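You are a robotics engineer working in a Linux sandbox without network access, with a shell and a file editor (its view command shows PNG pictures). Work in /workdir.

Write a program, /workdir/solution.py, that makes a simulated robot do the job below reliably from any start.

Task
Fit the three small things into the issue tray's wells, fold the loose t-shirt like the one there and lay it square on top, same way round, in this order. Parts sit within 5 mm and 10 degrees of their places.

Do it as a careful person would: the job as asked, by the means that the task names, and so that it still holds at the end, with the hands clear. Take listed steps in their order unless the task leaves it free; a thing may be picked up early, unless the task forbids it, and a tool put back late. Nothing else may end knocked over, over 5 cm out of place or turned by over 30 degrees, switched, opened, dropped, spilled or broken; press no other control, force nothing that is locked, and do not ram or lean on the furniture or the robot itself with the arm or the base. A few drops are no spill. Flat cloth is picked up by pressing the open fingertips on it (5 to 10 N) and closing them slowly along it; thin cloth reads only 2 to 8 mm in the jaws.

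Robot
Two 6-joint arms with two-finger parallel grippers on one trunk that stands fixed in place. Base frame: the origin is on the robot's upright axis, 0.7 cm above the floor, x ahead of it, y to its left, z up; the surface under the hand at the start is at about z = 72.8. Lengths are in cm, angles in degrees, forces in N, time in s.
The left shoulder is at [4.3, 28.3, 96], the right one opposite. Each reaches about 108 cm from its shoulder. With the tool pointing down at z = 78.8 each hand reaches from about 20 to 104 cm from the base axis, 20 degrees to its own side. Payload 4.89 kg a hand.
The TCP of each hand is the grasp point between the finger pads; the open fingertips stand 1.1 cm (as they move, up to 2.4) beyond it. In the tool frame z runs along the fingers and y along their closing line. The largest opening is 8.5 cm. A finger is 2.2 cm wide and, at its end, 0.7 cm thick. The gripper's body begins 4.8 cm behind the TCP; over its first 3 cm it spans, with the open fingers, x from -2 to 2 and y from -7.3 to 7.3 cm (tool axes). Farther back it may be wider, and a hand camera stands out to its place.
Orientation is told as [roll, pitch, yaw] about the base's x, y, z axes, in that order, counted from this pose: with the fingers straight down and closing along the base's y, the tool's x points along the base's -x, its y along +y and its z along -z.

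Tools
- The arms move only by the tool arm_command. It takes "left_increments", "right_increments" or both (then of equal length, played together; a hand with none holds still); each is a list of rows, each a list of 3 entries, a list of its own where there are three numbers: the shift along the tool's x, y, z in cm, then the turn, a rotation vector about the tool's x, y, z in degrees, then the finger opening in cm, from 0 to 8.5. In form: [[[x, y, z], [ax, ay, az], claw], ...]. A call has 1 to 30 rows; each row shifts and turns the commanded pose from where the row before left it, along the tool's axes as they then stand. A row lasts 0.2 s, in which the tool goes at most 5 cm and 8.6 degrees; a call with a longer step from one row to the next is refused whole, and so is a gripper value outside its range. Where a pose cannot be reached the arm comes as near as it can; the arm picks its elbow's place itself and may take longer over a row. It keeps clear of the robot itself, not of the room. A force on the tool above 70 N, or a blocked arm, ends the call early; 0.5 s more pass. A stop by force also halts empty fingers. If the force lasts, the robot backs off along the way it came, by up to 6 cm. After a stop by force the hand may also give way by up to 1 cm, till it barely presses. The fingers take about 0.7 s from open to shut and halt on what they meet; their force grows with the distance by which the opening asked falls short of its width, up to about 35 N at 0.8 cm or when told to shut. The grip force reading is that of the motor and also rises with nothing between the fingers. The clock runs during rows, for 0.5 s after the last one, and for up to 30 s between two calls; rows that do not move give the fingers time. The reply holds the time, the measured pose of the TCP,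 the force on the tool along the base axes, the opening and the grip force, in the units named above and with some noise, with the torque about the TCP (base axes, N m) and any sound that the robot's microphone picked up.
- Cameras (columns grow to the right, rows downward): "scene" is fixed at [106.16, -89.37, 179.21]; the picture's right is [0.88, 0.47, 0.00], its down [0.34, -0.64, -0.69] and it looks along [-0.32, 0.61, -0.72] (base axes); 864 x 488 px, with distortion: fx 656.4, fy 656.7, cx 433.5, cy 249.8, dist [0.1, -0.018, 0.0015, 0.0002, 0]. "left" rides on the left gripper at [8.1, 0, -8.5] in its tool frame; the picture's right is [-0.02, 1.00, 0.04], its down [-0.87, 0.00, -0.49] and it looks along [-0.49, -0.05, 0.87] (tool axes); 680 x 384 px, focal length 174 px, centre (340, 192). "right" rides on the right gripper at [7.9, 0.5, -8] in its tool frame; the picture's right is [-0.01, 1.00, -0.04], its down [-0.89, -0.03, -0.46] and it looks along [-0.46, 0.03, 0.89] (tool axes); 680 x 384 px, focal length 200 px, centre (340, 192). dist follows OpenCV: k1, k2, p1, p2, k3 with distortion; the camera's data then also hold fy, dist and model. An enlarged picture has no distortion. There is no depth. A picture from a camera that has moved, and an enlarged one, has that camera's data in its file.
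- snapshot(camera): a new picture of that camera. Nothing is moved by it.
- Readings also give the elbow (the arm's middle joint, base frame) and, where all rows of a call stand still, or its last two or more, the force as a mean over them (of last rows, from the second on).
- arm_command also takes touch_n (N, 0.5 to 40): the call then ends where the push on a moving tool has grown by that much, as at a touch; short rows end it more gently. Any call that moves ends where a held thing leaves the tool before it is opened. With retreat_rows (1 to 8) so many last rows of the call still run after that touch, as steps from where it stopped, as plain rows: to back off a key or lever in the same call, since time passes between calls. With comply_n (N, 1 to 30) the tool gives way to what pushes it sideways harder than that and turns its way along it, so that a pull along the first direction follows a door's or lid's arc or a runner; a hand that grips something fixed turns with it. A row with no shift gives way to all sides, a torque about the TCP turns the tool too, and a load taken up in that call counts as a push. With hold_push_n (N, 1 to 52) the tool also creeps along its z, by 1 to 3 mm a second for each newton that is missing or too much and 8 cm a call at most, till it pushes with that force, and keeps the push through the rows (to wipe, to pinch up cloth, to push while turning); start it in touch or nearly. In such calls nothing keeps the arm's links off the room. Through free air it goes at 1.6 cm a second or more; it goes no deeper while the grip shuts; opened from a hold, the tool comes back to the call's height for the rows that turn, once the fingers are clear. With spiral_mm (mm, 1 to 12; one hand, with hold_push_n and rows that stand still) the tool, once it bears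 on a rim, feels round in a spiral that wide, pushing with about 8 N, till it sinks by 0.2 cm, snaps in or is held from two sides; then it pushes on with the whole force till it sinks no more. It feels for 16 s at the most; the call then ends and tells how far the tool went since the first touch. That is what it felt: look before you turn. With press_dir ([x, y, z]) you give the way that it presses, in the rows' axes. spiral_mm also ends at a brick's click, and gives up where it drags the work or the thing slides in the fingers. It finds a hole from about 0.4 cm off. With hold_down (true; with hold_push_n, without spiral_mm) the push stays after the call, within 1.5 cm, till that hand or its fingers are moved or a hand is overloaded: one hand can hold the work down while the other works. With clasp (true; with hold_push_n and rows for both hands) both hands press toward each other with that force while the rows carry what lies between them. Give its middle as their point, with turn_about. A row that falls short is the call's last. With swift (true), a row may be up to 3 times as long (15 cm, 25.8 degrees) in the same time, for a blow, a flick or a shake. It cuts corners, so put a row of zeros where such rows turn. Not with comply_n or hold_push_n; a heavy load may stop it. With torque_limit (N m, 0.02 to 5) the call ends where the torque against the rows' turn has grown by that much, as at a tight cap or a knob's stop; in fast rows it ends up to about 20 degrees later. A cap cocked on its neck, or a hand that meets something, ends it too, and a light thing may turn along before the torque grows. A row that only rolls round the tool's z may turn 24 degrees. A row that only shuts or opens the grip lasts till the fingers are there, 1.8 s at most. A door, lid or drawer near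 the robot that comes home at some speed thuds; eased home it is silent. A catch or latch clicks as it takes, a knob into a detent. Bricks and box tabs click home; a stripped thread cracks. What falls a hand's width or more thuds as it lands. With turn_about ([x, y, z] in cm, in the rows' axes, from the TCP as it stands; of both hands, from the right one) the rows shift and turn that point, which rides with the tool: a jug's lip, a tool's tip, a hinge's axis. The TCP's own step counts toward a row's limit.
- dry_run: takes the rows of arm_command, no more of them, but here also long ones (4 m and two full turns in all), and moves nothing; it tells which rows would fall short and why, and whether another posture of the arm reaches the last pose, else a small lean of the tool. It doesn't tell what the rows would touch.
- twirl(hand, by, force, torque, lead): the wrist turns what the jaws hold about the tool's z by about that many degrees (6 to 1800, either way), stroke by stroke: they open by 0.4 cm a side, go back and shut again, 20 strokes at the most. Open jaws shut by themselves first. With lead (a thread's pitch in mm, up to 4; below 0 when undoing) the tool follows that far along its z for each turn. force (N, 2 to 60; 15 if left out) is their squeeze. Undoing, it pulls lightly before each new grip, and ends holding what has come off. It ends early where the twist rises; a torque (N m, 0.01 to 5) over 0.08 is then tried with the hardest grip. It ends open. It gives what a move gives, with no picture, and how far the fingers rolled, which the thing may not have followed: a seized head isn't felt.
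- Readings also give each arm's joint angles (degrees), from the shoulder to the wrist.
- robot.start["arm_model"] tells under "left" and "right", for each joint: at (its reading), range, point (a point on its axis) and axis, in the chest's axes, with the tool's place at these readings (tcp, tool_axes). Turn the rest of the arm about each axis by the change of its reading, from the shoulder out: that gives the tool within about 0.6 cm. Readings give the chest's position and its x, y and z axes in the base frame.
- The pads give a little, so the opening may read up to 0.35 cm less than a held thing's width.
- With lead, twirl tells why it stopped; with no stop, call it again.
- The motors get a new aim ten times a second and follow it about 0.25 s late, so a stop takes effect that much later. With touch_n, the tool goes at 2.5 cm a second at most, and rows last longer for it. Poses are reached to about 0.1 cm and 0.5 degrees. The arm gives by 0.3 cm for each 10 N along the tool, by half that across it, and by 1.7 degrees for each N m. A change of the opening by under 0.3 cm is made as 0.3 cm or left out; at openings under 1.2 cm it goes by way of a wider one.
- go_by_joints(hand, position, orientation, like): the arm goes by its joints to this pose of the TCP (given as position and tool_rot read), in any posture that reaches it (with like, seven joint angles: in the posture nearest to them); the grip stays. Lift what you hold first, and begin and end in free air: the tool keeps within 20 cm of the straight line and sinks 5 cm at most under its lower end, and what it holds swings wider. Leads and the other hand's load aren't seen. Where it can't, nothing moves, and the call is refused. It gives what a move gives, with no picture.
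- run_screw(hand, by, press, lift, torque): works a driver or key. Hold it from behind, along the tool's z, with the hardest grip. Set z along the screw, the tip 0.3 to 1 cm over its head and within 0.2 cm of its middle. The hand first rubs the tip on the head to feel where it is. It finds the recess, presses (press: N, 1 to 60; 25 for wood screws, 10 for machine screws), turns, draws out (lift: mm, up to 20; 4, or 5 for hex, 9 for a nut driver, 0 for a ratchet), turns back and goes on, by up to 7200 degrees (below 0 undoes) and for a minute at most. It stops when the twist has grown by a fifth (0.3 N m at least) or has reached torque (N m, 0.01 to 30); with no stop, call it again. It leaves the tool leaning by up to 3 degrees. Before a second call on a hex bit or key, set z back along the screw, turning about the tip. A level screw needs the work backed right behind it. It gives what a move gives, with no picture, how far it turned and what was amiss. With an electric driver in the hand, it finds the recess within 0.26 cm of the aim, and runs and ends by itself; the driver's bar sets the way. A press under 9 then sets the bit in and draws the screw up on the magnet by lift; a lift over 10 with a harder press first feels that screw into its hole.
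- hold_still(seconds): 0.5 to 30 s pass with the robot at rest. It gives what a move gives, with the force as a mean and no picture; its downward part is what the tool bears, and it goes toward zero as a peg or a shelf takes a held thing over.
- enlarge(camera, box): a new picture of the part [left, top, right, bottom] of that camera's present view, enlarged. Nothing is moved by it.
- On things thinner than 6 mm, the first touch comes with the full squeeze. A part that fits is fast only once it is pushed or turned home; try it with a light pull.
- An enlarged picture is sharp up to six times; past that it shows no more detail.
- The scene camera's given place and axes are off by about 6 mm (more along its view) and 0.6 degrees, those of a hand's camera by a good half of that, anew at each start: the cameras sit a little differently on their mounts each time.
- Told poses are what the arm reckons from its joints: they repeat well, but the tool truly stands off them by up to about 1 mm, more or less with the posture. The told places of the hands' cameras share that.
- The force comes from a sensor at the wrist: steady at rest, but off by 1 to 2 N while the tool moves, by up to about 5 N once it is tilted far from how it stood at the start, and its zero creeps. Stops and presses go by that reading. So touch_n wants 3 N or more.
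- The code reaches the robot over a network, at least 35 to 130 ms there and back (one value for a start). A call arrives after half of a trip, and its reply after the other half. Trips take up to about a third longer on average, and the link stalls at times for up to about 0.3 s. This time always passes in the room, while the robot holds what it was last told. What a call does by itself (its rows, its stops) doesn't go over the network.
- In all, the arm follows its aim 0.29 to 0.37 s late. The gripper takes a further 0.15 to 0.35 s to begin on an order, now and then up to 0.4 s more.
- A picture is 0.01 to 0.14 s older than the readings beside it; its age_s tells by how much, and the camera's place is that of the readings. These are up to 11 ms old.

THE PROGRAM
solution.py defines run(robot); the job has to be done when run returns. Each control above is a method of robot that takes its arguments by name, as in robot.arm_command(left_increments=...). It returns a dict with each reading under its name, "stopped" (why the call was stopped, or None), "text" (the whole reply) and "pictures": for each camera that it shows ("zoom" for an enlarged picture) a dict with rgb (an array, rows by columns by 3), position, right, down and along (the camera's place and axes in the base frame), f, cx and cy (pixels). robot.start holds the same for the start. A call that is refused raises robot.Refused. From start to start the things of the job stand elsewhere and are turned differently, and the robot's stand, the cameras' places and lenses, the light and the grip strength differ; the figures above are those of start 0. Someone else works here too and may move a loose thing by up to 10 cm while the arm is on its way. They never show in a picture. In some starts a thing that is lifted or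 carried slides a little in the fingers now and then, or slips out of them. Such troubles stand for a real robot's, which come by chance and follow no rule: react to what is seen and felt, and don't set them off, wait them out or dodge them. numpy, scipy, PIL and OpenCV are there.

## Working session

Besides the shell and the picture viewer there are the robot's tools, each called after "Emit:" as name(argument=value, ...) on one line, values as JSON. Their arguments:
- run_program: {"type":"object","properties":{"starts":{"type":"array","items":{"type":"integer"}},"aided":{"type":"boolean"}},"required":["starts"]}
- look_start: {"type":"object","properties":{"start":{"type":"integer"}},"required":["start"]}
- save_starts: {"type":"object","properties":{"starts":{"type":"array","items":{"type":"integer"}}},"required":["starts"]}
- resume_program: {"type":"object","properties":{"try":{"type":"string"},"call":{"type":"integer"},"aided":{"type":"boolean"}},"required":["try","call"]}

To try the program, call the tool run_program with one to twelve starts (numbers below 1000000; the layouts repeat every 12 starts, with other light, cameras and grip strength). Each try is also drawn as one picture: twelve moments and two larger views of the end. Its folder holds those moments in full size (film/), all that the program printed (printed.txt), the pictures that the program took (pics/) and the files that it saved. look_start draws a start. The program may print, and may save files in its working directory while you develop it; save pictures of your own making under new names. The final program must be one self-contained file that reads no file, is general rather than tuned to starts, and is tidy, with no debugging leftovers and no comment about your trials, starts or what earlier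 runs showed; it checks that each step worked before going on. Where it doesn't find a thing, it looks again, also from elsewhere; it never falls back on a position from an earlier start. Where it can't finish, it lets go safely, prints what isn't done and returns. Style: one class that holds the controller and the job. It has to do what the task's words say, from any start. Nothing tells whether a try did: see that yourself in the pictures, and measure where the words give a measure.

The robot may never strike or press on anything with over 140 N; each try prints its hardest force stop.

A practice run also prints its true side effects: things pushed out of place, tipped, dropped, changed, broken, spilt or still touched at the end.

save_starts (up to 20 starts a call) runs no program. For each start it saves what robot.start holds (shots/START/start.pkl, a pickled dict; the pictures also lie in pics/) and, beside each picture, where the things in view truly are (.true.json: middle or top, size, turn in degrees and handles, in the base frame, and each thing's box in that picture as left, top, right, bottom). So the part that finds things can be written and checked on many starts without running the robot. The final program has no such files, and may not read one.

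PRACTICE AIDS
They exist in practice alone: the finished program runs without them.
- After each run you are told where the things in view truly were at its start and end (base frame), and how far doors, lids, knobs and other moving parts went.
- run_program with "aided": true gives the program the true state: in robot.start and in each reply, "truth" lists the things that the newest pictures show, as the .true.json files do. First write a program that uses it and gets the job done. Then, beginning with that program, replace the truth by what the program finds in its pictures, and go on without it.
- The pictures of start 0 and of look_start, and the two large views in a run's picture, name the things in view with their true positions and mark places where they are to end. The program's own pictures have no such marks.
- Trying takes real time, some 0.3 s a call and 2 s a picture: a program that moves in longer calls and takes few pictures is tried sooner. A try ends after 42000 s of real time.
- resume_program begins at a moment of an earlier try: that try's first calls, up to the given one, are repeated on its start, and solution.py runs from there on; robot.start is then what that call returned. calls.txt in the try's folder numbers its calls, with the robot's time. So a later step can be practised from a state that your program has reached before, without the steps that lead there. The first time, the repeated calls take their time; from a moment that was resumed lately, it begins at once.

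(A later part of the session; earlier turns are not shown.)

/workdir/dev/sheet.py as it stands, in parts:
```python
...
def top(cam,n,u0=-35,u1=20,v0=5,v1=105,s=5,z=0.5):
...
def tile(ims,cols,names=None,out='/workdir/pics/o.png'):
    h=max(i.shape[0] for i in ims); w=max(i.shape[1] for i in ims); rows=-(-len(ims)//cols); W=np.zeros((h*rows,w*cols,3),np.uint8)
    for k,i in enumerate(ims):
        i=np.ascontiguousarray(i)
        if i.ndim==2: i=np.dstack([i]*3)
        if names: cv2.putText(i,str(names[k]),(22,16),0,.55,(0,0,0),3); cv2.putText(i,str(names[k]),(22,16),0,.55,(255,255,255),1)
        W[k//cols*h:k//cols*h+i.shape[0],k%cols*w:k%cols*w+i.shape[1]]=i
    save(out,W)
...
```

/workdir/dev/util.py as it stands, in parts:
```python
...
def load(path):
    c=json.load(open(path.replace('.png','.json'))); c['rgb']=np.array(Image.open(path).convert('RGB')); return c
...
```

Emit:
run_program(starts=[3,12,24,31,38,39,43,45,58,16,49,34], aided=true)

```text
start 3: the program crashed; ended at 138 s after 70 calls; force stops 0; side effects: none; picture: runs/009_start3/film.png
truly, at the start (base frame, cm): log book middle [70.0, 30.8, 74.4], turned -92.0 degrees; earpiece case middle [93.0, -20.7, 74.7], turned -58.0 degrees; torch middle [85.4, -22.4, 78.1], turned -106.0 degrees; yellow t-shirt middle [86.6, 10.9, 73.9], its own corners (two of the hem, then the upper outer ends) [[109.6, 37.3, 73.7], [106.1, -12.4, 73.7], [71.6, -24.8, 73.8], [103.4, 39.6, 73.8]], the middle of its top edge [99.3, 1.3, 74.1], 61% lying open; issue tray middle [87.0, -47.3, 74.6], turned -94.0 degrees; folded yellow t-shirt middle [91.6, -47.6, 74.8]
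truly, at the end (base frame, cm): log book middle [66.2, -35.8, 75.0], turned -94.0 degrees; earpiece case middle [65.6, -46.8, 75.3], turned -60.0 degrees; torch middle [64.8, -56.8, 78.7], turned -106.0 degrees; yellow t-shirt middle [80.7, 10.4, 74.4], its own corners (two of the hem, then the upper outer ends) [[74.9, -26.1, 73.6], [86.9, -24.6, 73.6], [73.4, 29.7, 74.2], [87.1, 22.6, 73.6]], the middle of its top edge [82.4, 40.5, 73.6], 49% lying open
Traceback (most recent call last):
  File "solution.py", line 370, in run
    half(c,V)
    ~~~~^^^^^
  File "solution.py", line 304, in half
    c.pinch({'right':(um+r,vm,0),'left':(um-r,vm,0)},w,6,top=0.6,lean={'left':10})
    ~~~~~~~^^^^^^^^^^^^^^^^^^^^^^^^^^^^^^^^^^^^^^^^^^^^^^^^^^^^^^^^^^^^^^^^^^^^^^^
  File "solution.py", line 155, in pinch
    s.play({h:[(p,R,w)]*4+[(p,R,w*(1-k/rows)) for k in range(1,rows+1)] for h,(p,R) in G.items()},'pinch',hold_push_n=push,**kw)
    ~~~~~~^^^^^^^^^^^^^^^^^^^^^^^^^^^^^^^^^^^^^^^^^^^^^^^^^^^^^^^^^^^^^^^^^^^^^^^^^^^^^^^^^^^^^^^^^^^^^^^^^^^^^^^^^^^^^^^^^^^^^^
  File "solution.py", line 38, in play
    s.last = s.r.arm_command(**args, **kw)
             ~~~~~~~~~~~~~~~^^^^^^^^^^^^^^
Refused: row 1 steps farther than a row can; nothing moved

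start 12: the program ran to its end; ended at 177 s after 89 calls; force stops 0; side effects: none; picture: runs/009_start12/film.png
truly, at the start (base frame, cm): log book middle [69.2, 30.0, 73.7], turned -82.0 degrees; earpiece case middle [94.9, -23.9, 74.0], turned -130.0 degrees; torch middle [85.1, -25.2, 77.5], turned -109.0 degrees; yellow t-shirt middle [86.3, 11.0, 73.3], its own corners (two of the hem, then the upper outer ends) [[110.0, 36.6, 73.0], [105.1, -12.9, 73.0], [70.3, -24.4, 73.1], [103.9, 39.1, 73.1]], the middle of its top edge [98.7, 1.0, 73.4], 61% lying open; issue tray middle [85.1, -47.3, 73.9], turned -96.0 degrees; folded yellow t-shirt middle [89.7, -47.7, 74.2]
truly, at the end (base frame, cm): log book middle [64.6, -35.3, 74.3], turned -96.0 degrees; earpiece case middle [63.6, -46.2, 74.6], turned -129.0 degrees; torch middle [62.7, -56.1, 78.1], turned -109.0 degrees; yellow t-shirt middle [85.5, -41.4, 76.6], its own corners (two of the hem, then the upper outer ends) [[97.2, -30.5, 75.6], [98.8, -41.5, 76.1], [92.9, -35.3, 76.8], [96.2, -38.0, 76.1]], the middle of its top edge [101.0, -36.6, 75.3], 24% lying open; issue tray middle [85.1, -47.3, 73.9], turned -96.0 degrees; folded yellow t-shirt middle [89.7, -47.8, 74.2]; new speaker middle [83.3, 56.9, 73.5], turned -51.0 degrees

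start 24: the program ran to its end; ended at 176 s after 86 calls; force stops 0; side effects: none; picture: runs/009_start24/film.png
truly, at the start (base frame, cm): log book middle [69.2, 30.0, 73.7], turned -82.0 degrees; earpiece case middle [94.9, -23.9, 74.0], turned -130.0 degrees; torch middle [85.1, -25.2, 77.5], turned -109.0 degrees; yellow t-shirt middle [86.3, 11.0, 73.3], its own corners (two of the hem, then the upper outer ends) [[110.0, 36.6, 73.0], [105.1, -12.9, 73.0], [70.3, -24.4, 73.1], [103.9, 39.1, 73.1]], the middle of its top edge [98.7, 1.0, 73.4], 61% lying open; cleaning cloth middle [17.9, -88.1, 72.9], its own corners [[30.5, -74.7, 72.9], [5.5, -75.4, 72.9], [5.8, -100.6, 72.9], [30.8, -100.0, 73.0]], 100% lying open
truly, at the end (base frame, cm): log book middle [64.6, -35.2, 74.3], turned -95.0 degrees; earpiece case middle [63.6, -46.2, 74.6], turned -124.0 degrees; torch middle [62.6, -56.1, 78.1], turned -109.0 degrees; yellow t-shirt middle [84.9, -41.0, 76.3], its own corners (two of the hem, then the upper outer ends) [[93.2, -24.8, 73.4], [100.1, -48.7, 76.9], [93.4, -37.4, 76.2], [94.6, -37.4, 76.0]], the middle of its top edge [100.0, -37.9, 75.4], 26% lying open; issue tray middle [85.1, -47.3, 73.9], turned -96.0 degrees; folded yellow t-shirt middle [89.7, -47.8, 74.1]; new speaker middle [83.3, 56.9, 73.5], turned -51.0 degrees

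start 31: the program crashed; ended at 177 s after 84 calls; force stops 0; side effects: none; picture: runs/009_start31/film.png
truly, at the start (base frame, cm): log book middle [69.7, 28.1, 75.2], turned -89.0 degrees; earpiece case middle [92.0, -15.0, 75.5], turned -90.0 degrees; torch middle [85.8, -22.8, 79.0], turned -71.0 degrees; yellow t-shirt middle [85.8, 12.7, 74.8], its own corners (two of the hem, then the upper outer ends) [[108.4, 39.4, 74.5], [105.6, -10.3, 74.5], [71.3, -23.2, 74.6], [102.2, 41.6, 74.6]], the middle of its top edge [98.6, 3.3, 74.9], 61% lying open; issue tray middle [87.0, -45.5, 75.4], turned -93.0 degrees
truly, at the end (base frame, cm): log book middle [69.7, 28.2, 75.2], turned -92.0 degrees; earpiece case middle [65.5, -45.2, 76.1], turned -89.0 degrees; torch middle [64.8, -55.4, 79.6], turned -71.0 degrees; yellow t-shirt middle [86.3, -38.9, 78.2], its own corners (two of the hem, then the upper outer ends) [[94.6, -27.3, 74.5], [100.2, -40.0, 77.5], [92.5, -31.1, 79.0], [95.4, -38.6, 78.7]], the middle of its top edge [102.0, -33.7, 76.8], 25% lying open; folded yellow t-shirt middle [91.6, -45.8, 75.7]; issue tray middle [87.0, -45.6, 75.4], turned -93.0 degrees; new speaker middle [90.4, 58.1, 75.0], turned -87.0 degrees
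Traceback (most recent call last):
  File "solution.py", line 370, in run
    half(c,V)
    ~~~~^^^^^
  File "solution.py", line 327, in half
    c.pinch({'right':(12,vn-9,0)},7,6,top=4); c.carry([{'right':(12,vn-9+dv*.8,4.5,0)}],speed=8); c.let_go(['right'],w=5)
    ~~~~~~~^^^^^^^^^^^^^^^^^^^^^^^^^^^^^^^^^
  File "solution.py", line 155, in pinch
    s.play({h:[(p,R,w)]*4+[(p,R,w*(1-k/rows)) for k in range(1,rows+1)] for h,(p,R) in G.items()},'pinch',hold_push_n=push,**kw)
    ~~~~~~^^^^^^^^^^^^^^^^^^^^^^^^^^^^^^^^^^^^^^^^^^^^^^^^^^^^^^^^^^^^^^^^^^^^^^^^^^^^^^^^^^^^^^^^^^^^^^^^^^^^^^^^^^^^^^^^^^^^^^
  File "solution.py", line 38, in play
    s.last = s.r.arm_command(**args, **kw)
             ~~~~~~~~~~~~~~~^^^^^^^^^^^^^^
Refused: row 1 steps farther than a row can; nothing moved

start 38: the program ran to its end; ended at 170 s after 90 calls; force stops 0; side effects: none; picture: runs/009_start38/film.png
truly, at the start (base frame, cm): log book middle [66.8, 20.0, 74.4], turned -89.0 degrees; earpiece case middle [89.8, -24.7, 74.7], turned -105.0 degrees; torch middle [82.9, -30.4, 78.1], turned -94.0 degrees; yellow t-shirt middle [85.5, 6.5, 73.9], its own corners (two of the hem, then the upper outer ends) [[110.6, 30.8, 73.7], [103.0, -18.4, 73.7], [67.6, -27.9, 73.8], [104.6, 33.6, 73.8]], the middle of its top edge [97.4, -4.2, 74.1], 61% lying open; issue tray middle [81.1, -51.7, 74.6], turned -99.0 degrees; folded yellow t-shirt middle [85.7, -52.3, 74.8]
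truly, at the end (base frame, cm): log book middle [61.3, -38.6, 75.0], turned -99.0 degrees; earpiece case middle [59.7, -49.3, 75.3], turned -104.0 degrees; torch middle [58.2, -59.3, 78.7], turned -94.0 degrees; yellow t-shirt middle [81.8, -47.5, 77.1], its own corners (two of the hem, then the upper outer ends) [[94.3, -36.0, 75.8], [97.3, -53.0, 76.8], [89.4, -43.0, 77.0], [91.0, -49.1, 76.5]], the middle of its top edge [97.8, -48.1, 76.0], 27% lying open; issue tray middle [81.1, -51.7, 74.6], turned -99.0 degrees; folded yellow t-shirt middle [85.7, -52.4, 74.8]; new speaker middle [89.7, 42.8, 74.1], turned -102.0 degrees

start 39: the program ran to its end; ended at 174 s after 89 calls; force stops 0; side effects: none; picture: runs/009_start39/film.png
truly, at the start (base frame, cm): log book middle [70.0, 30.8, 74.4], turned -92.0 degrees; earpiece case middle [93.0, -20.7, 74.7], turned -58.0 degrees; torch middle [85.4, -22.4, 78.1], turned -106.0 degrees; yellow t-shirt middle [86.6, 10.9, 73.9], its own corners (two of the hem, then the upper outer ends) [[109.6, 37.2, 73.7], [106.1, -12.4, 73.7], [71.6, -24.8, 73.8], [103.4, 39.5, 73.8]], the middle of its top edge [99.3, 1.2, 74.1], 61% lying open; issue tray middle [87.0, -47.4, 74.6], turned -94.0 degrees; folded yellow t-shirt middle [91.6, -47.7, 74.8]
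truly, at the end (base frame, cm): log book middle [66.2, -35.9, 75.0], turned -94.0 degrees; earpiece case middle [65.4, -46.9, 75.3], turned -60.0 degrees; torch middle [64.8, -56.8, 78.7], turned -106.0 degrees; yellow t-shirt middle [86.5, -43.1, 77.5], its own corners (two of the hem, then the upper outer ends) [[94.1, -33.4, 74.0], [94.5, -39.3, 78.7], [91.2, -36.3, 80.8], [93.8, -48.1, 79.0]], the middle of its top edge [102.7, -41.8, 77.0], 24% lying open; new speaker middle [80.2, 53.2, 74.1], turned -141.0 degrees; issue tray middle [87.0, -47.4, 74.6], turned -94.0 degrees; folded yellow t-shirt middle [91.6, -47.8, 74.8]

start 43: the program crashed; ended at 136 s after 70 calls; force stops 0; side effects: none; picture: runs/009_start43/film.png
truly, at the start (base frame, cm): log book middle [69.7, 28.1, 75.2], turned -89.0 degrees; earpiece case middle [92.0, -15.0, 75.5], turned -90.0 degrees; torch middle [85.8, -22.8, 79.0], turned -71.0 degrees; yellow t-shirt middle [85.8, 12.7, 74.8], its own corners (two of the hem, then the upper outer ends) [[108.4, 39.4, 74.5], [105.6, -10.3, 74.5], [71.3, -23.2, 74.6], [102.2, 41.6, 74.6]], the middle of its top edge [98.6, 3.3, 74.9], 61% lying open; cleaning cloth middle [21.6, -89.1, 74.4], its own corners [[33.6, -75.2, 74.4], [8.7, -76.9, 74.4], [10.1, -102.1, 74.4], [35.0, -100.4, 74.5]], 100% lying open
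truly, at the end (base frame, cm): log book middle [65.9, -34.3, 75.8], turned -93.0 degrees; earpiece case middle [65.5, -45.1, 76.1], turned -87.0 degrees; torch middle [64.9, -55.2, 79.6], turned -71.0 degrees; yellow t-shirt middle [79.9, 13.6, 75.1], its own corners (two of the hem, then the upper outer ends) [[75.3, -22.3, 74.5], [85.8, -21.8, 74.5], [72.6, 32.5, 75.1], [88.8, 31.7, 74.4]], the middle of its top edge [82.5, 43.4, 74.5], 50% lying open
Traceback (most recent call last):
  File "solution.py", line 370, in run
    half(c,V)
    ~~~~^^^^^
  File "solution.py", line 304, in half
    c.pinch({'right':(um+r,vm,0),'left':(um-r,vm,0)},w,6,top=0.6,lean={'left':10})
    ~~~~~~~^^^^^^^^^^^^^^^^^^^^^^^^^^^^^^^^^^^^^^^^^^^^^^^^^^^^^^^^^^^^^^^^^^^^^^^
  File "solution.py", line 155, in pinch
    s.play({h:[(p,R,w)]*4+[(p,R,w*(1-k/rows)) for k in range(1,rows+1)] for h,(p,R) in G.items()},'pinch',hold_push_n=push,**kw)
    ~~~~~~^^^^^^^^^^^^^^^^^^^^^^^^^^^^^^^^^^^^^^^^^^^^^^^^^^^^^^^^^^^^^^^^^^^^^^^^^^^^^^^^^^^^^^^^^^^^^^^^^^^^^^^^^^^^^^^^^^^^^^
  File "solution.py", line 38, in play
    s.last = s.r.arm_command(**args, **kw)
             ~~~~~~~~~~~~~~~^^^^^^^^^^^^^^
Refused: row 1 steps farther than a row can; nothing moved

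start 45: the program ran to its end; ended at 181 s after 95 calls; force stops 0; side effects: none; picture: runs/009_start45/film.png
truly, at the start (base frame, cm): log book middle [69.5, 24.8, 74.1], turned -126.0 degrees; earpiece case middle [94.9, -26.3, 74.4], turned -85.0 degrees; torch middle [85.6, -25.4, 77.8], turned -62.0 degrees; yellow t-shirt middle [87.0, 9.9, 73.6], its own corners (two of the hem, then the upper outer ends) [[111.1, 35.1, 73.3], [105.4, -14.3, 73.3], [70.4, -25.2, 73.4], [105.0, 37.7, 73.4]], the middle of its top edge [99.2, -0.4, 73.8], 61% lying open; issue tray middle [84.8, -48.4, 74.3], turned -97.0 degrees; folded yellow t-shirt middle [89.4, -48.9, 74.5]
truly, at the end (base frame, cm): log book middle [64.6, -36.0, 74.7], turned -97.0 degrees; earpiece case middle [63.2, -46.8, 75.0], turned -85.0 degrees; torch middle [62.2, -56.8, 78.4], turned -62.0 degrees; yellow t-shirt middle [86.5, -46.0, 77.3], its own corners (two of the hem, then the upper outer ends) [[98.2, -34.5, 73.9], [86.3, -54.1, 76.1], [93.0, -48.7, 76.6], [95.1, -47.1, 76.1]], the middle of its top edge [94.0, -44.0, 75.7], 20% lying open; issue tray middle [84.8, -48.4, 74.3], turned -97.0 degrees; folded yellow t-shirt middle [89.4, -49.0, 74.5]; new speaker middle [88.8, 48.5, 73.8], turned -50.0 degrees

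start 58: the program ran to its end; ended at 185 s after 95 calls; force stops 0; side effects: none; picture: runs/009_start58/film.png
truly, at the start (base frame, cm): log book middle [67.1, 31.0, 73.8], turned -67.0 degrees; earpiece case middle [91.8, -23.4, 74.1], turned -97.0 degrees; torch middle [92.1, -15.6, 77.5], turned -111.0 degrees; yellow t-shirt middle [85.5, 12.1, 73.3], its own corners (two of the hem, then the upper outer ends) [[108.2, 38.7, 73.0], [105.2, -11.0, 73.0], [70.8, -23.7, 73.2], [102.0, 40.9, 73.2]], the middle of its top edge [98.3, 2.6, 73.5], 61% lying open; issue tray middle [86.4, -46.1, 74.0], turned -94.0 degrees; folded yellow t-shirt middle [91.0, -46.4, 74.2]
truly, at the end (base frame, cm): log book middle [65.5, -34.8, 74.4], turned -93.0 degrees; earpiece case middle [64.8, -45.8, 74.7], turned -95.0 degrees; torch middle [64.3, -55.8, 78.1], turned -111.0 degrees; yellow t-shirt middle [83.4, -44.0, 77.1], its own corners (two of the hem, then the upper outer ends) [[93.2, -33.4, 75.6], [86.4, -49.8, 75.0], [92.6, -42.3, 78.4], [90.4, -48.8, 75.2]], the middle of its top edge [98.0, -42.7, 75.4], 22% lying open; issue tray middle [86.4, -46.1, 74.0], turned -94.0 degrees; folded yellow t-shirt middle [91.0, -46.6, 74.2]; new speaker middle [88.3, 48.6, 73.5], turned -53.0 degrees

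start 16: the program crashed; ended at 140 s after 70 calls; force stops 0; side effects: none; picture: runs/009_start16/film.png
truly, at the start (base frame, cm): log book middle [65.4, 29.3, 73.5], turned -78.0 degrees; earpiece case middle [95.2, -19.6, 73.8], turned -79.0 degrees; torch middle [86.1, -20.9, 77.3], turned -125.0 degrees; yellow t-shirt middle [85.5, 14.5, 73.1], its own corners (two of the hem, then the upper outer ends) [[107.2, 41.9, 72.8], [106.1, -7.8, 72.8], [72.2, -21.9, 72.9], [100.9, 43.9, 72.9]], the middle of its top edge [98.6, 5.5, 73.2], 61% lying open; issue tray middle [88.7, -43.6, 73.7], turned -91.0 degrees; folded yellow t-shirt middle [93.3, -43.7, 74.0]
truly, at the end (base frame, cm): log book middle [67.4, -33.1, 74.1], turned -91.0 degrees; earpiece case middle [67.2, -44.3, 74.4], turned -79.0 degrees; torch middle [66.9, -54.2, 77.9], turned -121.0 degrees; yellow t-shirt middle [80.0, 14.3, 73.4], its own corners (two of the hem, then the upper outer ends) [[75.4, -22.4, 72.8], [85.5, -21.0, 72.8], [71.8, 33.2, 73.3], [85.5, 26.4, 72.8]], the middle of its top edge [80.1, 44.7, 72.8], 50% lying open
Traceback (most recent call last):
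  File "solution.py", line 370, in run
    half(c,V)
    ~~~~^^^^^
  File "solution.py", line 304, in half
    c.pinch({'right':(um+r,vm,0),'left':(um-r,vm,0)},w,6,top=0.6,lean={'left':10})
    ~~~~~~~^^^^^^^^^^^^^^^^^^^^^^^^^^^^^^^^^^^^^^^^^^^^^^^^^^^^^^^^^^^^^^^^^^^^^^^
  File "solution.py", line 155, in pinch
    s.play({h:[(p,R,w)]*4+[(p,R,w*(1-k/rows)) for k in range(1,rows+1)] for h,(p,R) in G.items()},'pinch',hold_push_n=push,**kw)
    ~~~~~~^^^^^^^^^^^^^^^^^^^^^^^^^^^^^^^^^^^^^^^^^^^^^^^^^^^^^^^^^^^^^^^^^^^^^^^^^^^^^^^^^^^^^^^^^^^^^^^^^^^^^^^^^^^^^^^^^^^^^^
  File "solution.py", line 38, in play
    s.last = s.r.arm_command(**args, **kw)
             ~~~~~~~~~~~~~~~^^^^^^^^^^^^^^
Refused: row 1 steps farther than a row can; nothing moved

start 49: the program crashed; ended at 134 s after 70 calls; force stops 0; side effects: none; picture: runs/009_start49/film.png
truly, at the start (base frame, cm): log book middle [65.4, 26.2, 75.1], turned -97.0 degrees; earpiece case middle [93.4, -15.5, 75.4], turned -85.0 degrees; torch middle [80.3, -20.1, 78.8], turned -106.0 degrees; yellow t-shirt middle [84.3, 16.3, 74.7], its own corners (two of the hem, then the upper outer ends) [[106.5, 43.3, 74.4], [104.5, -6.4, 74.4], [70.4, -19.9, 74.5], [100.2, 45.5, 74.5]], the middle of its top edge [97.3, 7.1, 74.8], 61% lying open; issue tray middle [86.6, -41.9, 75.3], turned -92.0 degrees
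truly, at the end (base frame, cm): log book middle [65.4, -31.0, 75.7], turned -92.0 degrees; earpiece case middle [65.1, -42.2, 76.0], turned -87.0 degrees; torch middle [64.7, -52.0, 79.4], turned -106.0 degrees; yellow t-shirt middle [78.9, 16.2, 74.9], its own corners (two of the hem, then the upper outer ends) [[73.6, -20.2, 74.4], [84.0, -19.0, 74.3], [71.4, 35.9, 74.9], [87.6, 33.2, 74.3]], the middle of its top edge [80.4, 46.1, 74.4], 49% lying open
Traceback (most recent call last):
  File "solution.py", line 370, in run
    half(c,V)
    ~~~~^^^^^
  File "solution.py", line 304, in half
    c.pinch({'right':(um+r,vm,0),'left':(um-r,vm,0)},w,6,top=0.6,lean={'left':10})
    ~~~~~~~^^^^^^^^^^^^^^^^^^^^^^^^^^^^^^^^^^^^^^^^^^^^^^^^^^^^^^^^^^^^^^^^^^^^^^^
  File "solution.py", line 155, in pinch
    s.play({h:[(p,R,w)]*4+[(p,R,w*(1-k/rows)) for k in range(1,rows+1)] for h,(p,R) in G.items()},'pinch',hold_push_n=push,**kw)
    ~~~~~~^^^^^^^^^^^^^^^^^^^^^^^^^^^^^^^^^^^^^^^^^^^^^^^^^^^^^^^^^^^^^^^^^^^^^^^^^^^^^^^^^^^^^^^^^^^^^^^^^^^^^^^^^^^^^^^^^^^^^^
  File "solution.py", line 38, in play
    s.last = s.r.arm_command(**args, **kw)
             ~~~~~~~~~~~~~~~^^^^^^^^^^^^^^
Refused: row 1 steps farther than a row can; nothing moved

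start 34: the program ran to its end; ended at 185 s after 95 calls; force stops 0; side effects: none; picture: runs/009_start34/film.png
truly, at the start (base frame, cm): log book middle [67.1, 31.0, 73.8], turned -67.0 degrees; earpiece case middle [91.8, -23.4, 74.1], turned -97.0 degrees; torch middle [92.1, -15.6, 77.5], turned -111.0 degrees; yellow t-shirt middle [85.5, 12.1, 73.3], its own corners (two of the hem, then the upper outer ends) [[108.2, 38.7, 73.0], [105.2, -11.0, 73.0], [70.8, -23.7, 73.2], [102.0, 40.9, 73.2]], the middle of its top edge [98.3, 2.6, 73.5], 61% lying open; issue tray middle [86.4, -46.1, 74.0], turned -94.0 degrees; folded yellow t-shirt middle [91.0, -46.4, 74.2]
truly, at the end (base frame, cm): log book middle [65.5, -34.8, 74.4], turned -94.0 degrees; earpiece case middle [64.8, -45.7, 74.7], turned -95.0 degrees; torch middle [64.4, -55.7, 78.1], turned -111.0 degrees; yellow t-shirt middle [86.0, -46.2, 77.0], its own corners (two of the hem, then the upper outer ends) [[96.3, -32.7, 75.2], [93.1, -53.3, 75.3], [94.6, -44.4, 78.0], [92.8, -49.8, 75.8]], the middle of its top edge [101.8, -47.2, 75.4], 23% lying open; issue tray middle [86.4, -46.1, 74.0], turned -94.0 degrees; folded yellow t-shirt middle [91.0, -46.5, 74.2]; new speaker middle [88.3, 48.6, 73.5], turned -53.0 degrees
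```

```bash
cd /workdir && for s in 3 43 16 49; do echo == $s; tail -12 runs/009_start$s/log.txt | cut -c1-260; done; echo == 31; tail -8 runs/009_start31/log.txt | cut -c1-260; grep -n -A32 'hover log' runs/009_start31/log.txt | cut -c1-200 | head -40
```

```text
== 3
     l [94.46, 37.34, 89.58] [-0.1, 0.1, 85.9] F[0.8, -0.8, 0.6] w2.97 g0.1 cmd[94.46 37.31 89.9 ] 
     r [90.24, -21.98, 89.54] [0.1, 0.2, -94.2] F[-1.1, -0.6, -0.6] w3.05 g0.0 cmd[ 90.29 -22.    89.9 ]
[1592.1 t=131.5] over stop=None 
     l [77.01, 11.61, 113.19] [0.0, -8.1, -3.9] F[0.8, -0.5, 0.5] w8.51 g0.0 cmd[ 77.11  11.54 113.5 ] 
     r [82.93, -47.15, 109.11] [0.1, -11.9, -3.9] F[-0.8, -1.0, -0.7] w8.51 g0.0 cmd[ 83.01 -47.02 109.5 ]
  SEE S2 {'oc': [[-13.6, 20.3, 0.1], [-1.7, 22.6, 0.1], [-19.0, 75.9, 0.7], [-4.8, 69.7, 0.1]], 'neck': [-10.8, 87.3, 0.1], 'co': [[-23.3, 20.7, 1.4], [4.2, 22.8, 2.5], [2.5, 85.6, 0.5], [-21.2, 87.7, 0.7]]} top 3.6 0.49 {}
strip 4.111111111110992 1.3111111111110016 -23.07058823529414 -21.588235294117673 21.599999999999977 -9.75111111111119 89.84889760348554
[1594.9 t=133.5] move stop=None 
     l [65.58, 17.29, 93.19] [0.0, -15.1, -4.1] F[0.5, -0.9, 0.8] w6.05 g0.1 cmd[65.61 17.21 93.5 ]
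[1597.9 t=137.6] to pinch stop=None 
     r [90.43, 7.38, 86.43] [0.0, -19.4, -4.0] F[-0.2, -1.1, 0.0] w5.96 g0.0 cmd[90.5   7.44 76.76] 
     l [70.43, 9.21, 86.72] [-0.3, -10.3, -3.9] F[0.9, 0.0, 0.9] w6.05 g0.1 cmd[70.7   8.83 76.66]
== 43
     l [93.33, 39.66, 90.32] [0.1, 0.1, 86.9] F[0.4, 0.4, -0.8] w3.0 g0.1 cmd[93.3  39.66 90.7 ] 
     r [89.83, -20.56, 90.25] [-0.2, 0.2, -93.2] F[0.7, 0.1, -0.6] w3.0 g0.0 cmd[ 89.91 -20.6   90.7 ]
[1565.9 t=130.0] over stop=None 
     l [76.34, 13.24, 114.05] [0.1, -8.0, -3.5] F[-0.1, -0.3, 0.0] w8.51 g0.1 cmd[ 76.28  13.2  114.3 ] 
     r [82.93, -45.37, 109.89] [0.0, -12.0, -3.0] F[0.0, 0.7, 0.1] w8.51 g0.0 cmd[ 83.01 -45.28 110.3 ]
  SEE S2 {'oc': [[-13.0, 22.5, 0.2], [-2.5, 23.6, 0.2], [-18.8, 77.1, 0.8], [-2.5, 77.2, 0.1]], 'neck': [-9.5, 88.5, 0.2], 'co': [[-23.9, 22.2, 0.2], [3.9, 23.3, 0.2], [3.1, 87.0, 1.7], [-21.1, 89.0, 0.6]]} top 2.9 0.5 {}
strip 3.9168421052630347 1.2642105263156753 -23.741212121212143 -22.97757575757578 21.799999999999976 -9.477671451355743 89.94223093681887
[1568.7 t=132.2] move stop=None 
     l [63.69, 18.84, 94.09] [-0.3, -15.1, -2.8] F[-0.5, -0.3, 1.1] w5.97 g0.1 cmd[63.7  18.85 94.3 ]
[1571.5 t=135.8] to pinch stop=None 
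     r [89.48, 9.45, 85.23] [0.1, -20.3, -3.5] F[0.1, 0.4, 0.7] w6.04 g0.1 cmd[89.58  9.38 77.57] 
     l [68.82, 10.62, 84.06] [0.0, -10.1, -3.2] F[0.3, -0.4, 0.5] w5.97 g0.1 cmd[68.92 10.55 77.46]
== 16
     l [92.1, 41.97, 88.62] [0.0, 0.1, 88.6] F[0.4, 0.1, -1.0] w3.04 g0.2 cmd[92.09 41.99 89.  ] 
     r [90.71, -18.91, 88.53] [-0.1, 0.0, -91.1] F[-0.4, -0.5, -0.9] w3.04 g0.0 cmd[ 90.75 -18.89  89.  ]
[1677.6 t=133.9] over stop=None 
     l [75.97, 14.78, 112.25] [-0.1, -8.1, -1.4] F[0.1, 0.3, -1.0] w8.51 g0.0 cmd[ 75.99  14.7  112.6 ] 
     r [84.71, -43.55, 108.2] [0.0, -12.2, -1.1] F[0.2, -0.3, -0.1] w8.48 g0.1 cmd[ 84.7  -43.51 108.6 ]
  SEE S2 {'oc': [[-13.8, 20.9, 0.2], [-3.7, 22.5, 0.2], [-18.6, 76.4, 0.7], [-4.7, 69.9, 0.2]], 'neck': [-10.6, 88.1, 0.2], 'co': [[-23.5, 21.3, 0.2], [4.2, 23.0, 0.4], [2.5, 87.0, 1.8], [-21.2, 88.5, 1.2]]} top 3.3 0.5 {}
strip 3.76499999999987 2.1899999999999036 -23.979310344827603 -21.80689655172416 20.99999999999998 -10.203706896551795 89.59223093681886
[1680.4 t=136.2] move stop=None 
     l [63.65, 19.65, 92.34] [-0.2, -15.1, -1.3] F[-0.2, 0.0, -0.1] w6.02 g0.1 cmd[63.63 19.56 92.6 ]
[1683.0 t=139.5] to pinch stop=None 
     r [89.45, 9.84, 85.97] [0.0, -23.2, -1.4] F[-0.8, -1.5, 0.1] w6.02 g0.0 cmd[89.68 10.98 75.88] 
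     l [69.0, 11.58, 85.55] [-0.2, -10.1, -1.2] F[-0.8, 0.1, 0.4] w6.02 g0.1 cmd[69.12 11.44 75.76]
== 49
     l [91.55, 43.04, 90.35] [-0.1, -0.2, 87.5] F[-0.9, -0.1, 0.1] w3.04 g0.1 cmd[91.52 43.06 90.6 ] 
     r [89.09, -16.68, 90.25] [0.0, -0.1, -92.3] F[-0.5, -0.2, -0.1] w3.04 g0.0 cmd[ 89.12 -16.67  90.6 ]
[1416.7 t=127.7] over stop=None 
     l [74.94, 16.57, 114.0] [0.2, -8.0, -2.4] F[0.1, 0.1, 0.9] w8.53 g0.2 cmd[ 74.94  16.62 114.2 ] 
     r [82.63, -41.78, 109.82] [0.1, -11.8, -2.1] F[-0.1, 0.3, 0.0] w8.53 g0.1 cmd[ 82.6  -41.74 110.2 ]
  SEE S2 {'oc': [[-13.9, 21.2, 0.2], [-3.5, 22.8, 0.1], [-18.3, 77.1, 0.7], [-2.0, 75.1, 0.1]], 'neck': [-9.7, 87.7, 0.2], 'co': [[-23.5, 21.5, 0.2], [4.1, 23.0, 2.1], [3.4, 86.7, 1.5], [-20.8, 87.7, 0.5]]} top 2.4 0.49 {}
strip 2.699999999999889 2.699999999999889 -22.95802898550727 -22.127159420289882 21.799999999999976 -9.10830434782617 89.49778649237444
[1419.5 t=129.8] move stop=None 
     l [63.05, 21.54, 94.03] [-0.1, -15.1, -2.4] F[0.0, -1.2, -0.1] w4.52 g0.0 cmd[63.07 21.6  94.2 ]
[1422.2 t=133.5] to pinch stop=None 
     r [87.97, 11.52, 87.81] [-0.1, -22.3, -2.3] F[0.5, -0.4, 0.4] w4.52 g0.0 cmd[88.15 12.58 77.74] 
     l [68.26, 13.32, 87.48] [0.0, -10.2, -2.2] F[0.1, 0.1, 0.7] w4.52 g0.1 cmd[68.36 13.38 77.65]
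== 31
     l [76.02, -34.31, 92.56] [27.3, -23.7, -99.0] F[0.1, 1.8, 0.2] w4.03 g0.0 cmd[ 76.11 -34.37  92.69] 
     r [75.89, -54.5, 92.92] [-0.1, -0.2, -93.4] F[0.2, 0.1, -0.8] w4.03 g0.0 cmd[ 75.98 -54.42  92.7 ]
[2845.4 t=174.1] over stop=None 
     r [82.92, -45.23, 112.45] [-0.3, -12.1, -3.3] F[-0.7, 0.1, 0.4] w8.51 g0.2 cmd[ 83.01 -45.28 112.3 ] 
     l [66.64, 35.74, 104.37] [0.1, -20.2, -30.3] F[-0.6, 1.5, 0.2] w8.51 g0.0 cmd[ 66.54  35.78 104.3 ]
  SEE S4 {'oc': [[6.6, 18.6, 0.2], [12.9, 6.2, 3.2], [4.7, 14.7, 4.7], [8.0, 7.4, 4.4]], 'neck': [14.3, 12.6, 2.5], 'co': [[-12.5, -11.6, 4.3], [18.3, 0.3, 2.5], [5.3, 26.1, 0.9], [-14.6, 11.7, 1.9]]} top 9.2 0.25 {}
[2848.6 t=176.4] to pinch stop=None 
     r [98.31, -45.71, 91.14] [-0.1, -4.4, -3.4] F[0.5, 0.0, -1.0] w7.03 g0.0 cmd[ 98.89 -45.7   80.51]
25:[  27.2 t=28.2] hover log book stop=None 
26-     r [69.57, 27.66, 89.09] [0.1, -14.1, 91.1] F[-0.6, 0.4, 0.1] w7.56 g0.1 cmd[69.71 27.59 89.21]
27-[  42.1 t=29.5] move stop=None 
28-     r [69.59, 27.58, 77.22] [0.0, -14.2, 91.1] F[-0.4, 0.0, 0.6] w7.56 g0.0 cmd[69.71 27.59 77.21]
29-[  88.4 t=31.0] grip stop=None 
30-     r [69.59, 27.57, 77.18] [0.0, -14.2, 91.0] F[-0.8, 0.1, 0.3] w5.02 g35.2 cmd[69.71 27.59 77.21]
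31-[ 113.9 t=32.4] move stop=stopped in row 3 (right hand): the held thing left the tool; the commanded pose is now the measured one 
32-     r [69.57, 27.58, 89.27] [0.0, -14.0, 91.0] F[-0.7, -0.1, 0.0] w4.03 g0.1 cmd[69.71 27.59 89.21]
33-[ 117.8 t=37.0] via stop=None 
34-     r [66.06, -34.85, 79.41] [0.0, -14.1, 86.7] F[-0.7, 0.2, -1.0] w4.03 g0.1 cmd[ 66.07 -34.82  79.41]
35-[([69.7, 28.2, 75.2], -92.0, 0)] [ 66.09652753 -34.30648228  74.3       ]
36-[ 122.3 t=39.4] seat stop=stopped in row 8 (right hand): the force on the tool changed by as much as was asked; the commanded pose now lies on the row's line, as far along as the tool got 
37-     r [66.1, -34.85, 77.7] [0.0, -14.0, 86.7] F[0.4, 0.7, 0.1] w3.99 g0.2 cmd[ 66.07 -34.82  77.21]
38-seat height 0.49106261320618216
39-[ 126.4 t=41.3] open stop=None 
40-     r [66.06, -34.84, 77.74] [-0.1, -13.9, 86.7] F[-1.0, 0.4, 3.6] w7.03 g1.1 cmd[ 66.1  -34.85  77.7 ]
41-[ 129.1 t=42.8] move stop=None 
42-     r [65.98, -34.85, 90.21] [-0.2, -13.9, 86.7] F[-0.7, 0.8, -1.3] w6.24 g0.0 cmd[ 66.07 -34.82  90.21]
43-[([69.7, 28.2, 75.2], -92.0, 0)] [ 66.09652753 -34.30648228  74.3       ]
44-[ 132.6 t=46.6] hover earpiece case stop=None 
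45-     r [91.92, -15.06, 89.01] [0.0, -0.8, 17.4] F[0.3, 0.2, -1.1] w7.75 g0.1 cmd[ 91.97 -15.01  89.05]
46-[ 134.6 t=48.8] move stop=None 
47-     r [91.94, -15.04, 77.04] [0.0, -0.8, 17.4] F[-0.6, -0.1, 0.3] w7.75 g0.1 cmd[ 91.97 -15.01  77.05]
48-[ 136.9 t=50.8] grip stop=None 
49-     r [91.95, -14.99, 77.06] [0.0, -0.8, 17.4] F[0.3, -0.5, 0.7] w5.25 g40.6 cmd[ 91.97 -15.01  77.05]
50-[ 138.4 t=52.0] move stop=None 
51-     r [91.94, -15.08, 88.95] [0.0, -0.7, 17.4] F[0.0, 0.4, -1.4] w5.25 g40.4 cmd[ 91.97 -15.01  89.05]
52-[ 143.0 t=55.6] via stop=None 
53-     r [65.45, -45.22, 79.19] [0.0, -0.8, 17.4] F[1.3, 0.0, -0.4] w5.25 g40.7 cmd[ 65.44 -45.3   79.25]
54-[([65.5, -45.2, 77.0], -89.0, 0)] [ 65.47779037 -45.28906688  74.3       ]
55-[ 146.1 t=57.4] seat stop=stopped in row 6 (right hand): the force on the tool changed by as much as was asked; the commanded pose now lies on the row's line, as far along as the tool got 
56-     r [65.43, -45.23, 78.31] [0.0, -0.8, 17.4] F[0.3, 0.9, 0.4] w5.25 g40.7 cmd[ 65.44 -45.3   77.05]
57-seat height 1.2607050738697438
```

```bash
cd /workdir && python - <<'E'
import sys; sys.path.insert(0,'dev')
from sheet import *
ims=[];nm=[]
for n in (38,12,24,31,39):
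    fs=sorted(glob.glob(f'runs/009_start{n}/pics/*_zoom.png'))
    ims.append(top(load(fs[2]),n,-28,32,-20,30,5.6,4)); nm.append(n)
for n in (38,12,24,31,39):
    fs=sorted(glob.glob(f'runs/009_start{n}/pics/*_zoom.png'))
    ims.append(top(load(fs[-1]),n,-28,32,-20,30,5.6,4)); nm.append(n)
tile(ims,5,nm,'pics/o1.png')
ims=[];nm=[]
for i,v in((2,42),(3,0)):
  for n in (45,58,34):
    fs=sorted(glob.glob(f'runs/009_start{n}/pics/*_zoom.png'))
    ims.append(top(load(fs[i]),n,-28,32,v-25,v+25,6,2+(i-2)*2)); nm.append(n)
tile(ims,3,nm)
E
```

```text
(no output)
```

View /workdir/pics/o1.png

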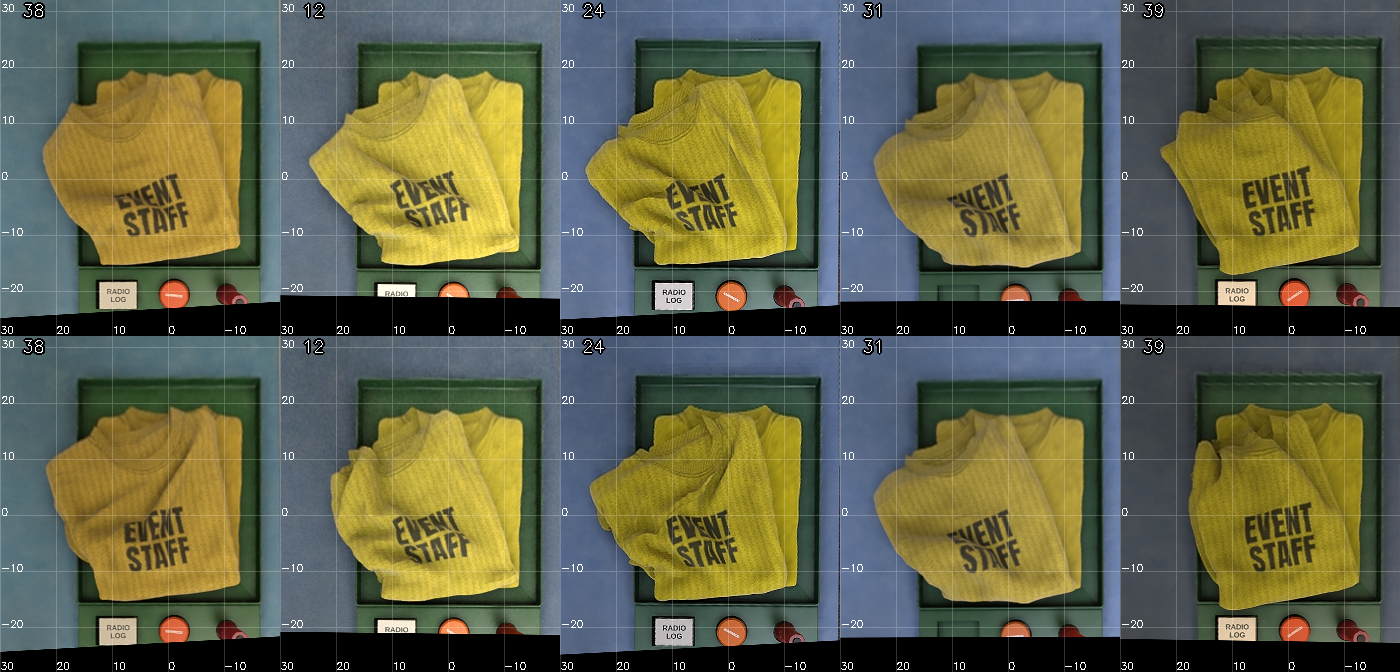

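View /workdir/pics/o.png

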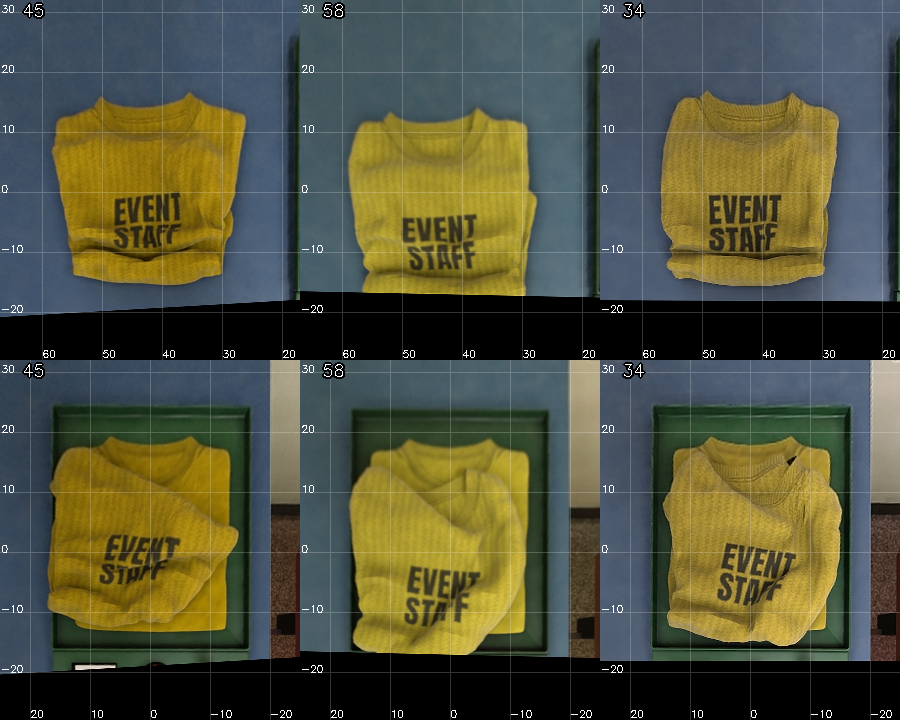

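```bash
cd /workdir && ls runs/009_start31 runs/009_start31/film; tail -5 runs/009_start31/calls.txt | cut -c1-600; tail -4 runs/009_start3/calls.txt | cut -c1-600; cat runs/009_start31/printed.txt | head -20; for s in 38 12 24 39 45 58 34 31; do grep -A5 '^strip' runs/009_start$s/log.txt | cut -c1-130| tail -5; done
```

```text
runs/009_start31:
calls.txt
film
film.png
log.txt
pics
printed.txt
solution.py

runs/009_start31/film:
00_0s.png
01_14s.png
02_37s.png
03_49s.png
04_61s.png
05_79s.png
06_102s.png
07_121s.png
08_133s.png
09_155s.png
10_164s.png
11_177s.png
79 169.6 s arm_command
80 174.1 s arm_command
81 174.2 s enlarge
82 174.2 s snapshot
83 176.4 s arm_command
66 131.6 s enlarge
67 131.7 s snapshot
68 133.5 s arm_command
69 137.6 s arm_command
Traceback (most recent call last):
  File "solution.py", line 370, in run
    half(c,V)
    ~~~~^^^^^
  File "solution.py", line 327, in half
    c.pinch({'right':(12,vn-9,0)},7,6,top=4); c.carry([{'right':(12,vn-9+dv*.8,4.5,0)}],speed=8); c.let_go(['right'],w=5)
    ~~~~~~~^^^^^^^^^^^^^^^^^^^^^^^^^^^^^^^^^
  File "solution.py", line 155, in pinch
    s.play({h:[(p,R,w)]*4+[(p,R,w*(1-k/rows)) for k in range(1,rows+1)] for h,(p,R) in G.items()},'pinch',hold_push_n=push,**kw)
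    ~~~~~~^^^^^^^^^^^^^^^^^^^^^^^^^^^^^^^^^^^^^^^^^^^^^^^^^^^^^^^^^^^^^^^^^^^^^^^^^^^^^^^^^^^^^^^^^^^^^^^^^^^^^^^^^^^^^^^^^^^^^^
  File "solution.py", line 38, in play
    s.last = s.r.arm_command(**args, **kw)
             ~~~~~~~~~~~~~~~^^^^^^^^^^^^^^
[1612.5 t=130.5] move stop=None 
     l [64.53, 14.27, 93.14] [-0.2, -15.1, -8.7] F[0.3, -0.1, -0.7] w6.04 g0.0 cmd[64.58 14.31 93.5 ]
[1622.6 t=134.5] to pinch stop=None 
     r [89.05, 2.45, 76.44] [0.2, -8.0, -8.5] F[0.2, -0.2, -0.1] w6.04 g0.1 cmd[89.15  2.42 76.64] 
     l [68.97, 5.42, 76.33] [0.0, -10.3, -8.7] F[0.1, 0.3, -0.6] w6.04 g0.2 cmd[68.97  5.54 76.66]
[1551.6 t=132.7] move stop=None 
     l [64.77, 17.51, 92.44] [-0.2, -14.9, -5.8] F[-0.1, -0.5, -0.1] w6.08 g0.1 cmd[64.88 17.54 92.8 ]
[1579.1 t=137.4] to pinch stop=None 
     r [88.92, 7.03, 75.46] [-0.2, -14.5, -5.6] F[-0.1, -0.4, 1.1] w6.04 g0.7 cmd[89.    7.11 76.02] 
     l [69.7, 8.9, 75.6] [0.1, -10.3, -5.7] F[0.1, 0.1, 0.2] w6.08 g0.0 cmd[69.73  9.02 75.96]
[1538.6 t=135.7] move stop=None 
     l [65.91, 17.3, 92.5] [0.0, -15.2, -5.8] F[0.5, -0.3, -0.7] w6.07 g0.0 cmd[65.97 17.32 92.8 ]
[1548.5 t=139.7] to pinch stop=None 
     r [89.35, 6.93, 75.57] [0.0, -15.4, -5.5] F[-0.9, 0.6, 0.8] w6.05 g0.2 cmd[89.43  6.96 76.03] 
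     l [70.81, 8.7, 75.68] [0.2, -10.1, -5.7] F[0.3, -0.2, -0.3] w6.07 g0.1 cmd[70.83  8.8  75.96]
[1486.3 t=132.2] move stop=None 
     l [64.23, 17.82, 93.12] [-0.1, -15.1, -4.2] F[1.0, -1.1, 0.7] w5.97 g0.1 cmd[64.31 17.78 93.5 ]
[1537.9 t=137.9] to pinch stop=None 
     r [89.96, 7.92, 76.46] [-0.1, -19.0, -3.9] F[-0.9, -0.4, 0.7] w5.99 g0.1 cmd[89.98  7.95 76.76] 
     l [69.33, 9.36, 76.28] [0.0, -10.0, -4.0] F[0.4, -0.5, 0.1] w5.97 g0.1 cmd[69.4   9.4  76.66]
[1425.0 t=123.6] move stop=None 
     l [65.54, 16.25, 92.86] [0.0, -14.8, -6.7] F[0.1, -0.5, 0.4] w6.01 g0.0 cmd[65.6  16.28 93.2 ]
[1436.0 t=127.5] to pinch stop=None 
     r [89.59, 5.42, 76.24] [0.3, -13.5, -6.6] F[0.5, 0.6, 1.4] w6.01 g0.0 cmd[89.56  5.46 76.41] 
     l [70.25, 7.49, 76.01] [0.1, -10.2, -6.6] F[-0.4, -0.1, 0.6] w6.01 g0.2 cmd[70.32  7.68 76.36]
[1656.9 t=135.8] move stop=None 
     l [64.0, 18.13, 92.52] [0.0, -15.3, -3.5] F[0.0, -0.2, -0.5] w6.05 g0.0 cmd[64.11 18.03 92.9 ]
[1669.1 t=139.8] to pinch stop=None 
     r [89.9, 8.46, 75.73] [0.1, -19.6, -3.7] F[0.2, 0.1, 1.3] w6.01 g0.0 cmd[89.88  8.47 76.16] 
     l [69.21, 9.73, 75.67] [-0.1, -10.2, -3.4] F[-0.1, 0.0, -0.3] w6.05 g0.1 cmd[69.29  9.71 76.06]
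[1484.8 t=129.9] move stop=None 
     l [64.08, 17.86, 92.71] [-0.1, -15.0, -3.7] F[0.4, -0.1, 0.2] w6.05 g0.0 cmd[64.18 17.82 92.9 ]
[1497.1 t=133.8] to pinch stop=None 
     r [89.22, 8.35, 75.79] [0.0, -16.7, -3.8] F[-0.1, -0.4, 0.3] w6.05 g0.2 cmd[89.13  8.3  76.14] 
     l [69.32, 9.41, 75.8] [-0.1, -10.0, -3.5] F[0.8, 0.7, 0.6] w6.05 g0.1 cmd[69.36  9.5  76.06]
[1791.7 t=141.1] move stop=None 
     l [64.52, 17.92, 93.91] [0.0, -15.0, -3.1] F[-0.2, 0.2, -0.2] w6.04 g0.0 cmd[64.54 17.86 94.3 ]
[1816.6 t=145.8] to pinch stop=None 
     r [88.44, 8.45, 77.23] [0.3, -15.4, -3.5] F[0.2, -0.1, 1.0] w6.01 g0.2 cmd[88.59  8.49 77.53] 
     l [69.68, 9.57, 77.21] [0.1, -9.9, -3.0] F[0.4, -0.1, 0.7] w6.04 g0.0 cmd[69.75  9.56 77.46]
```

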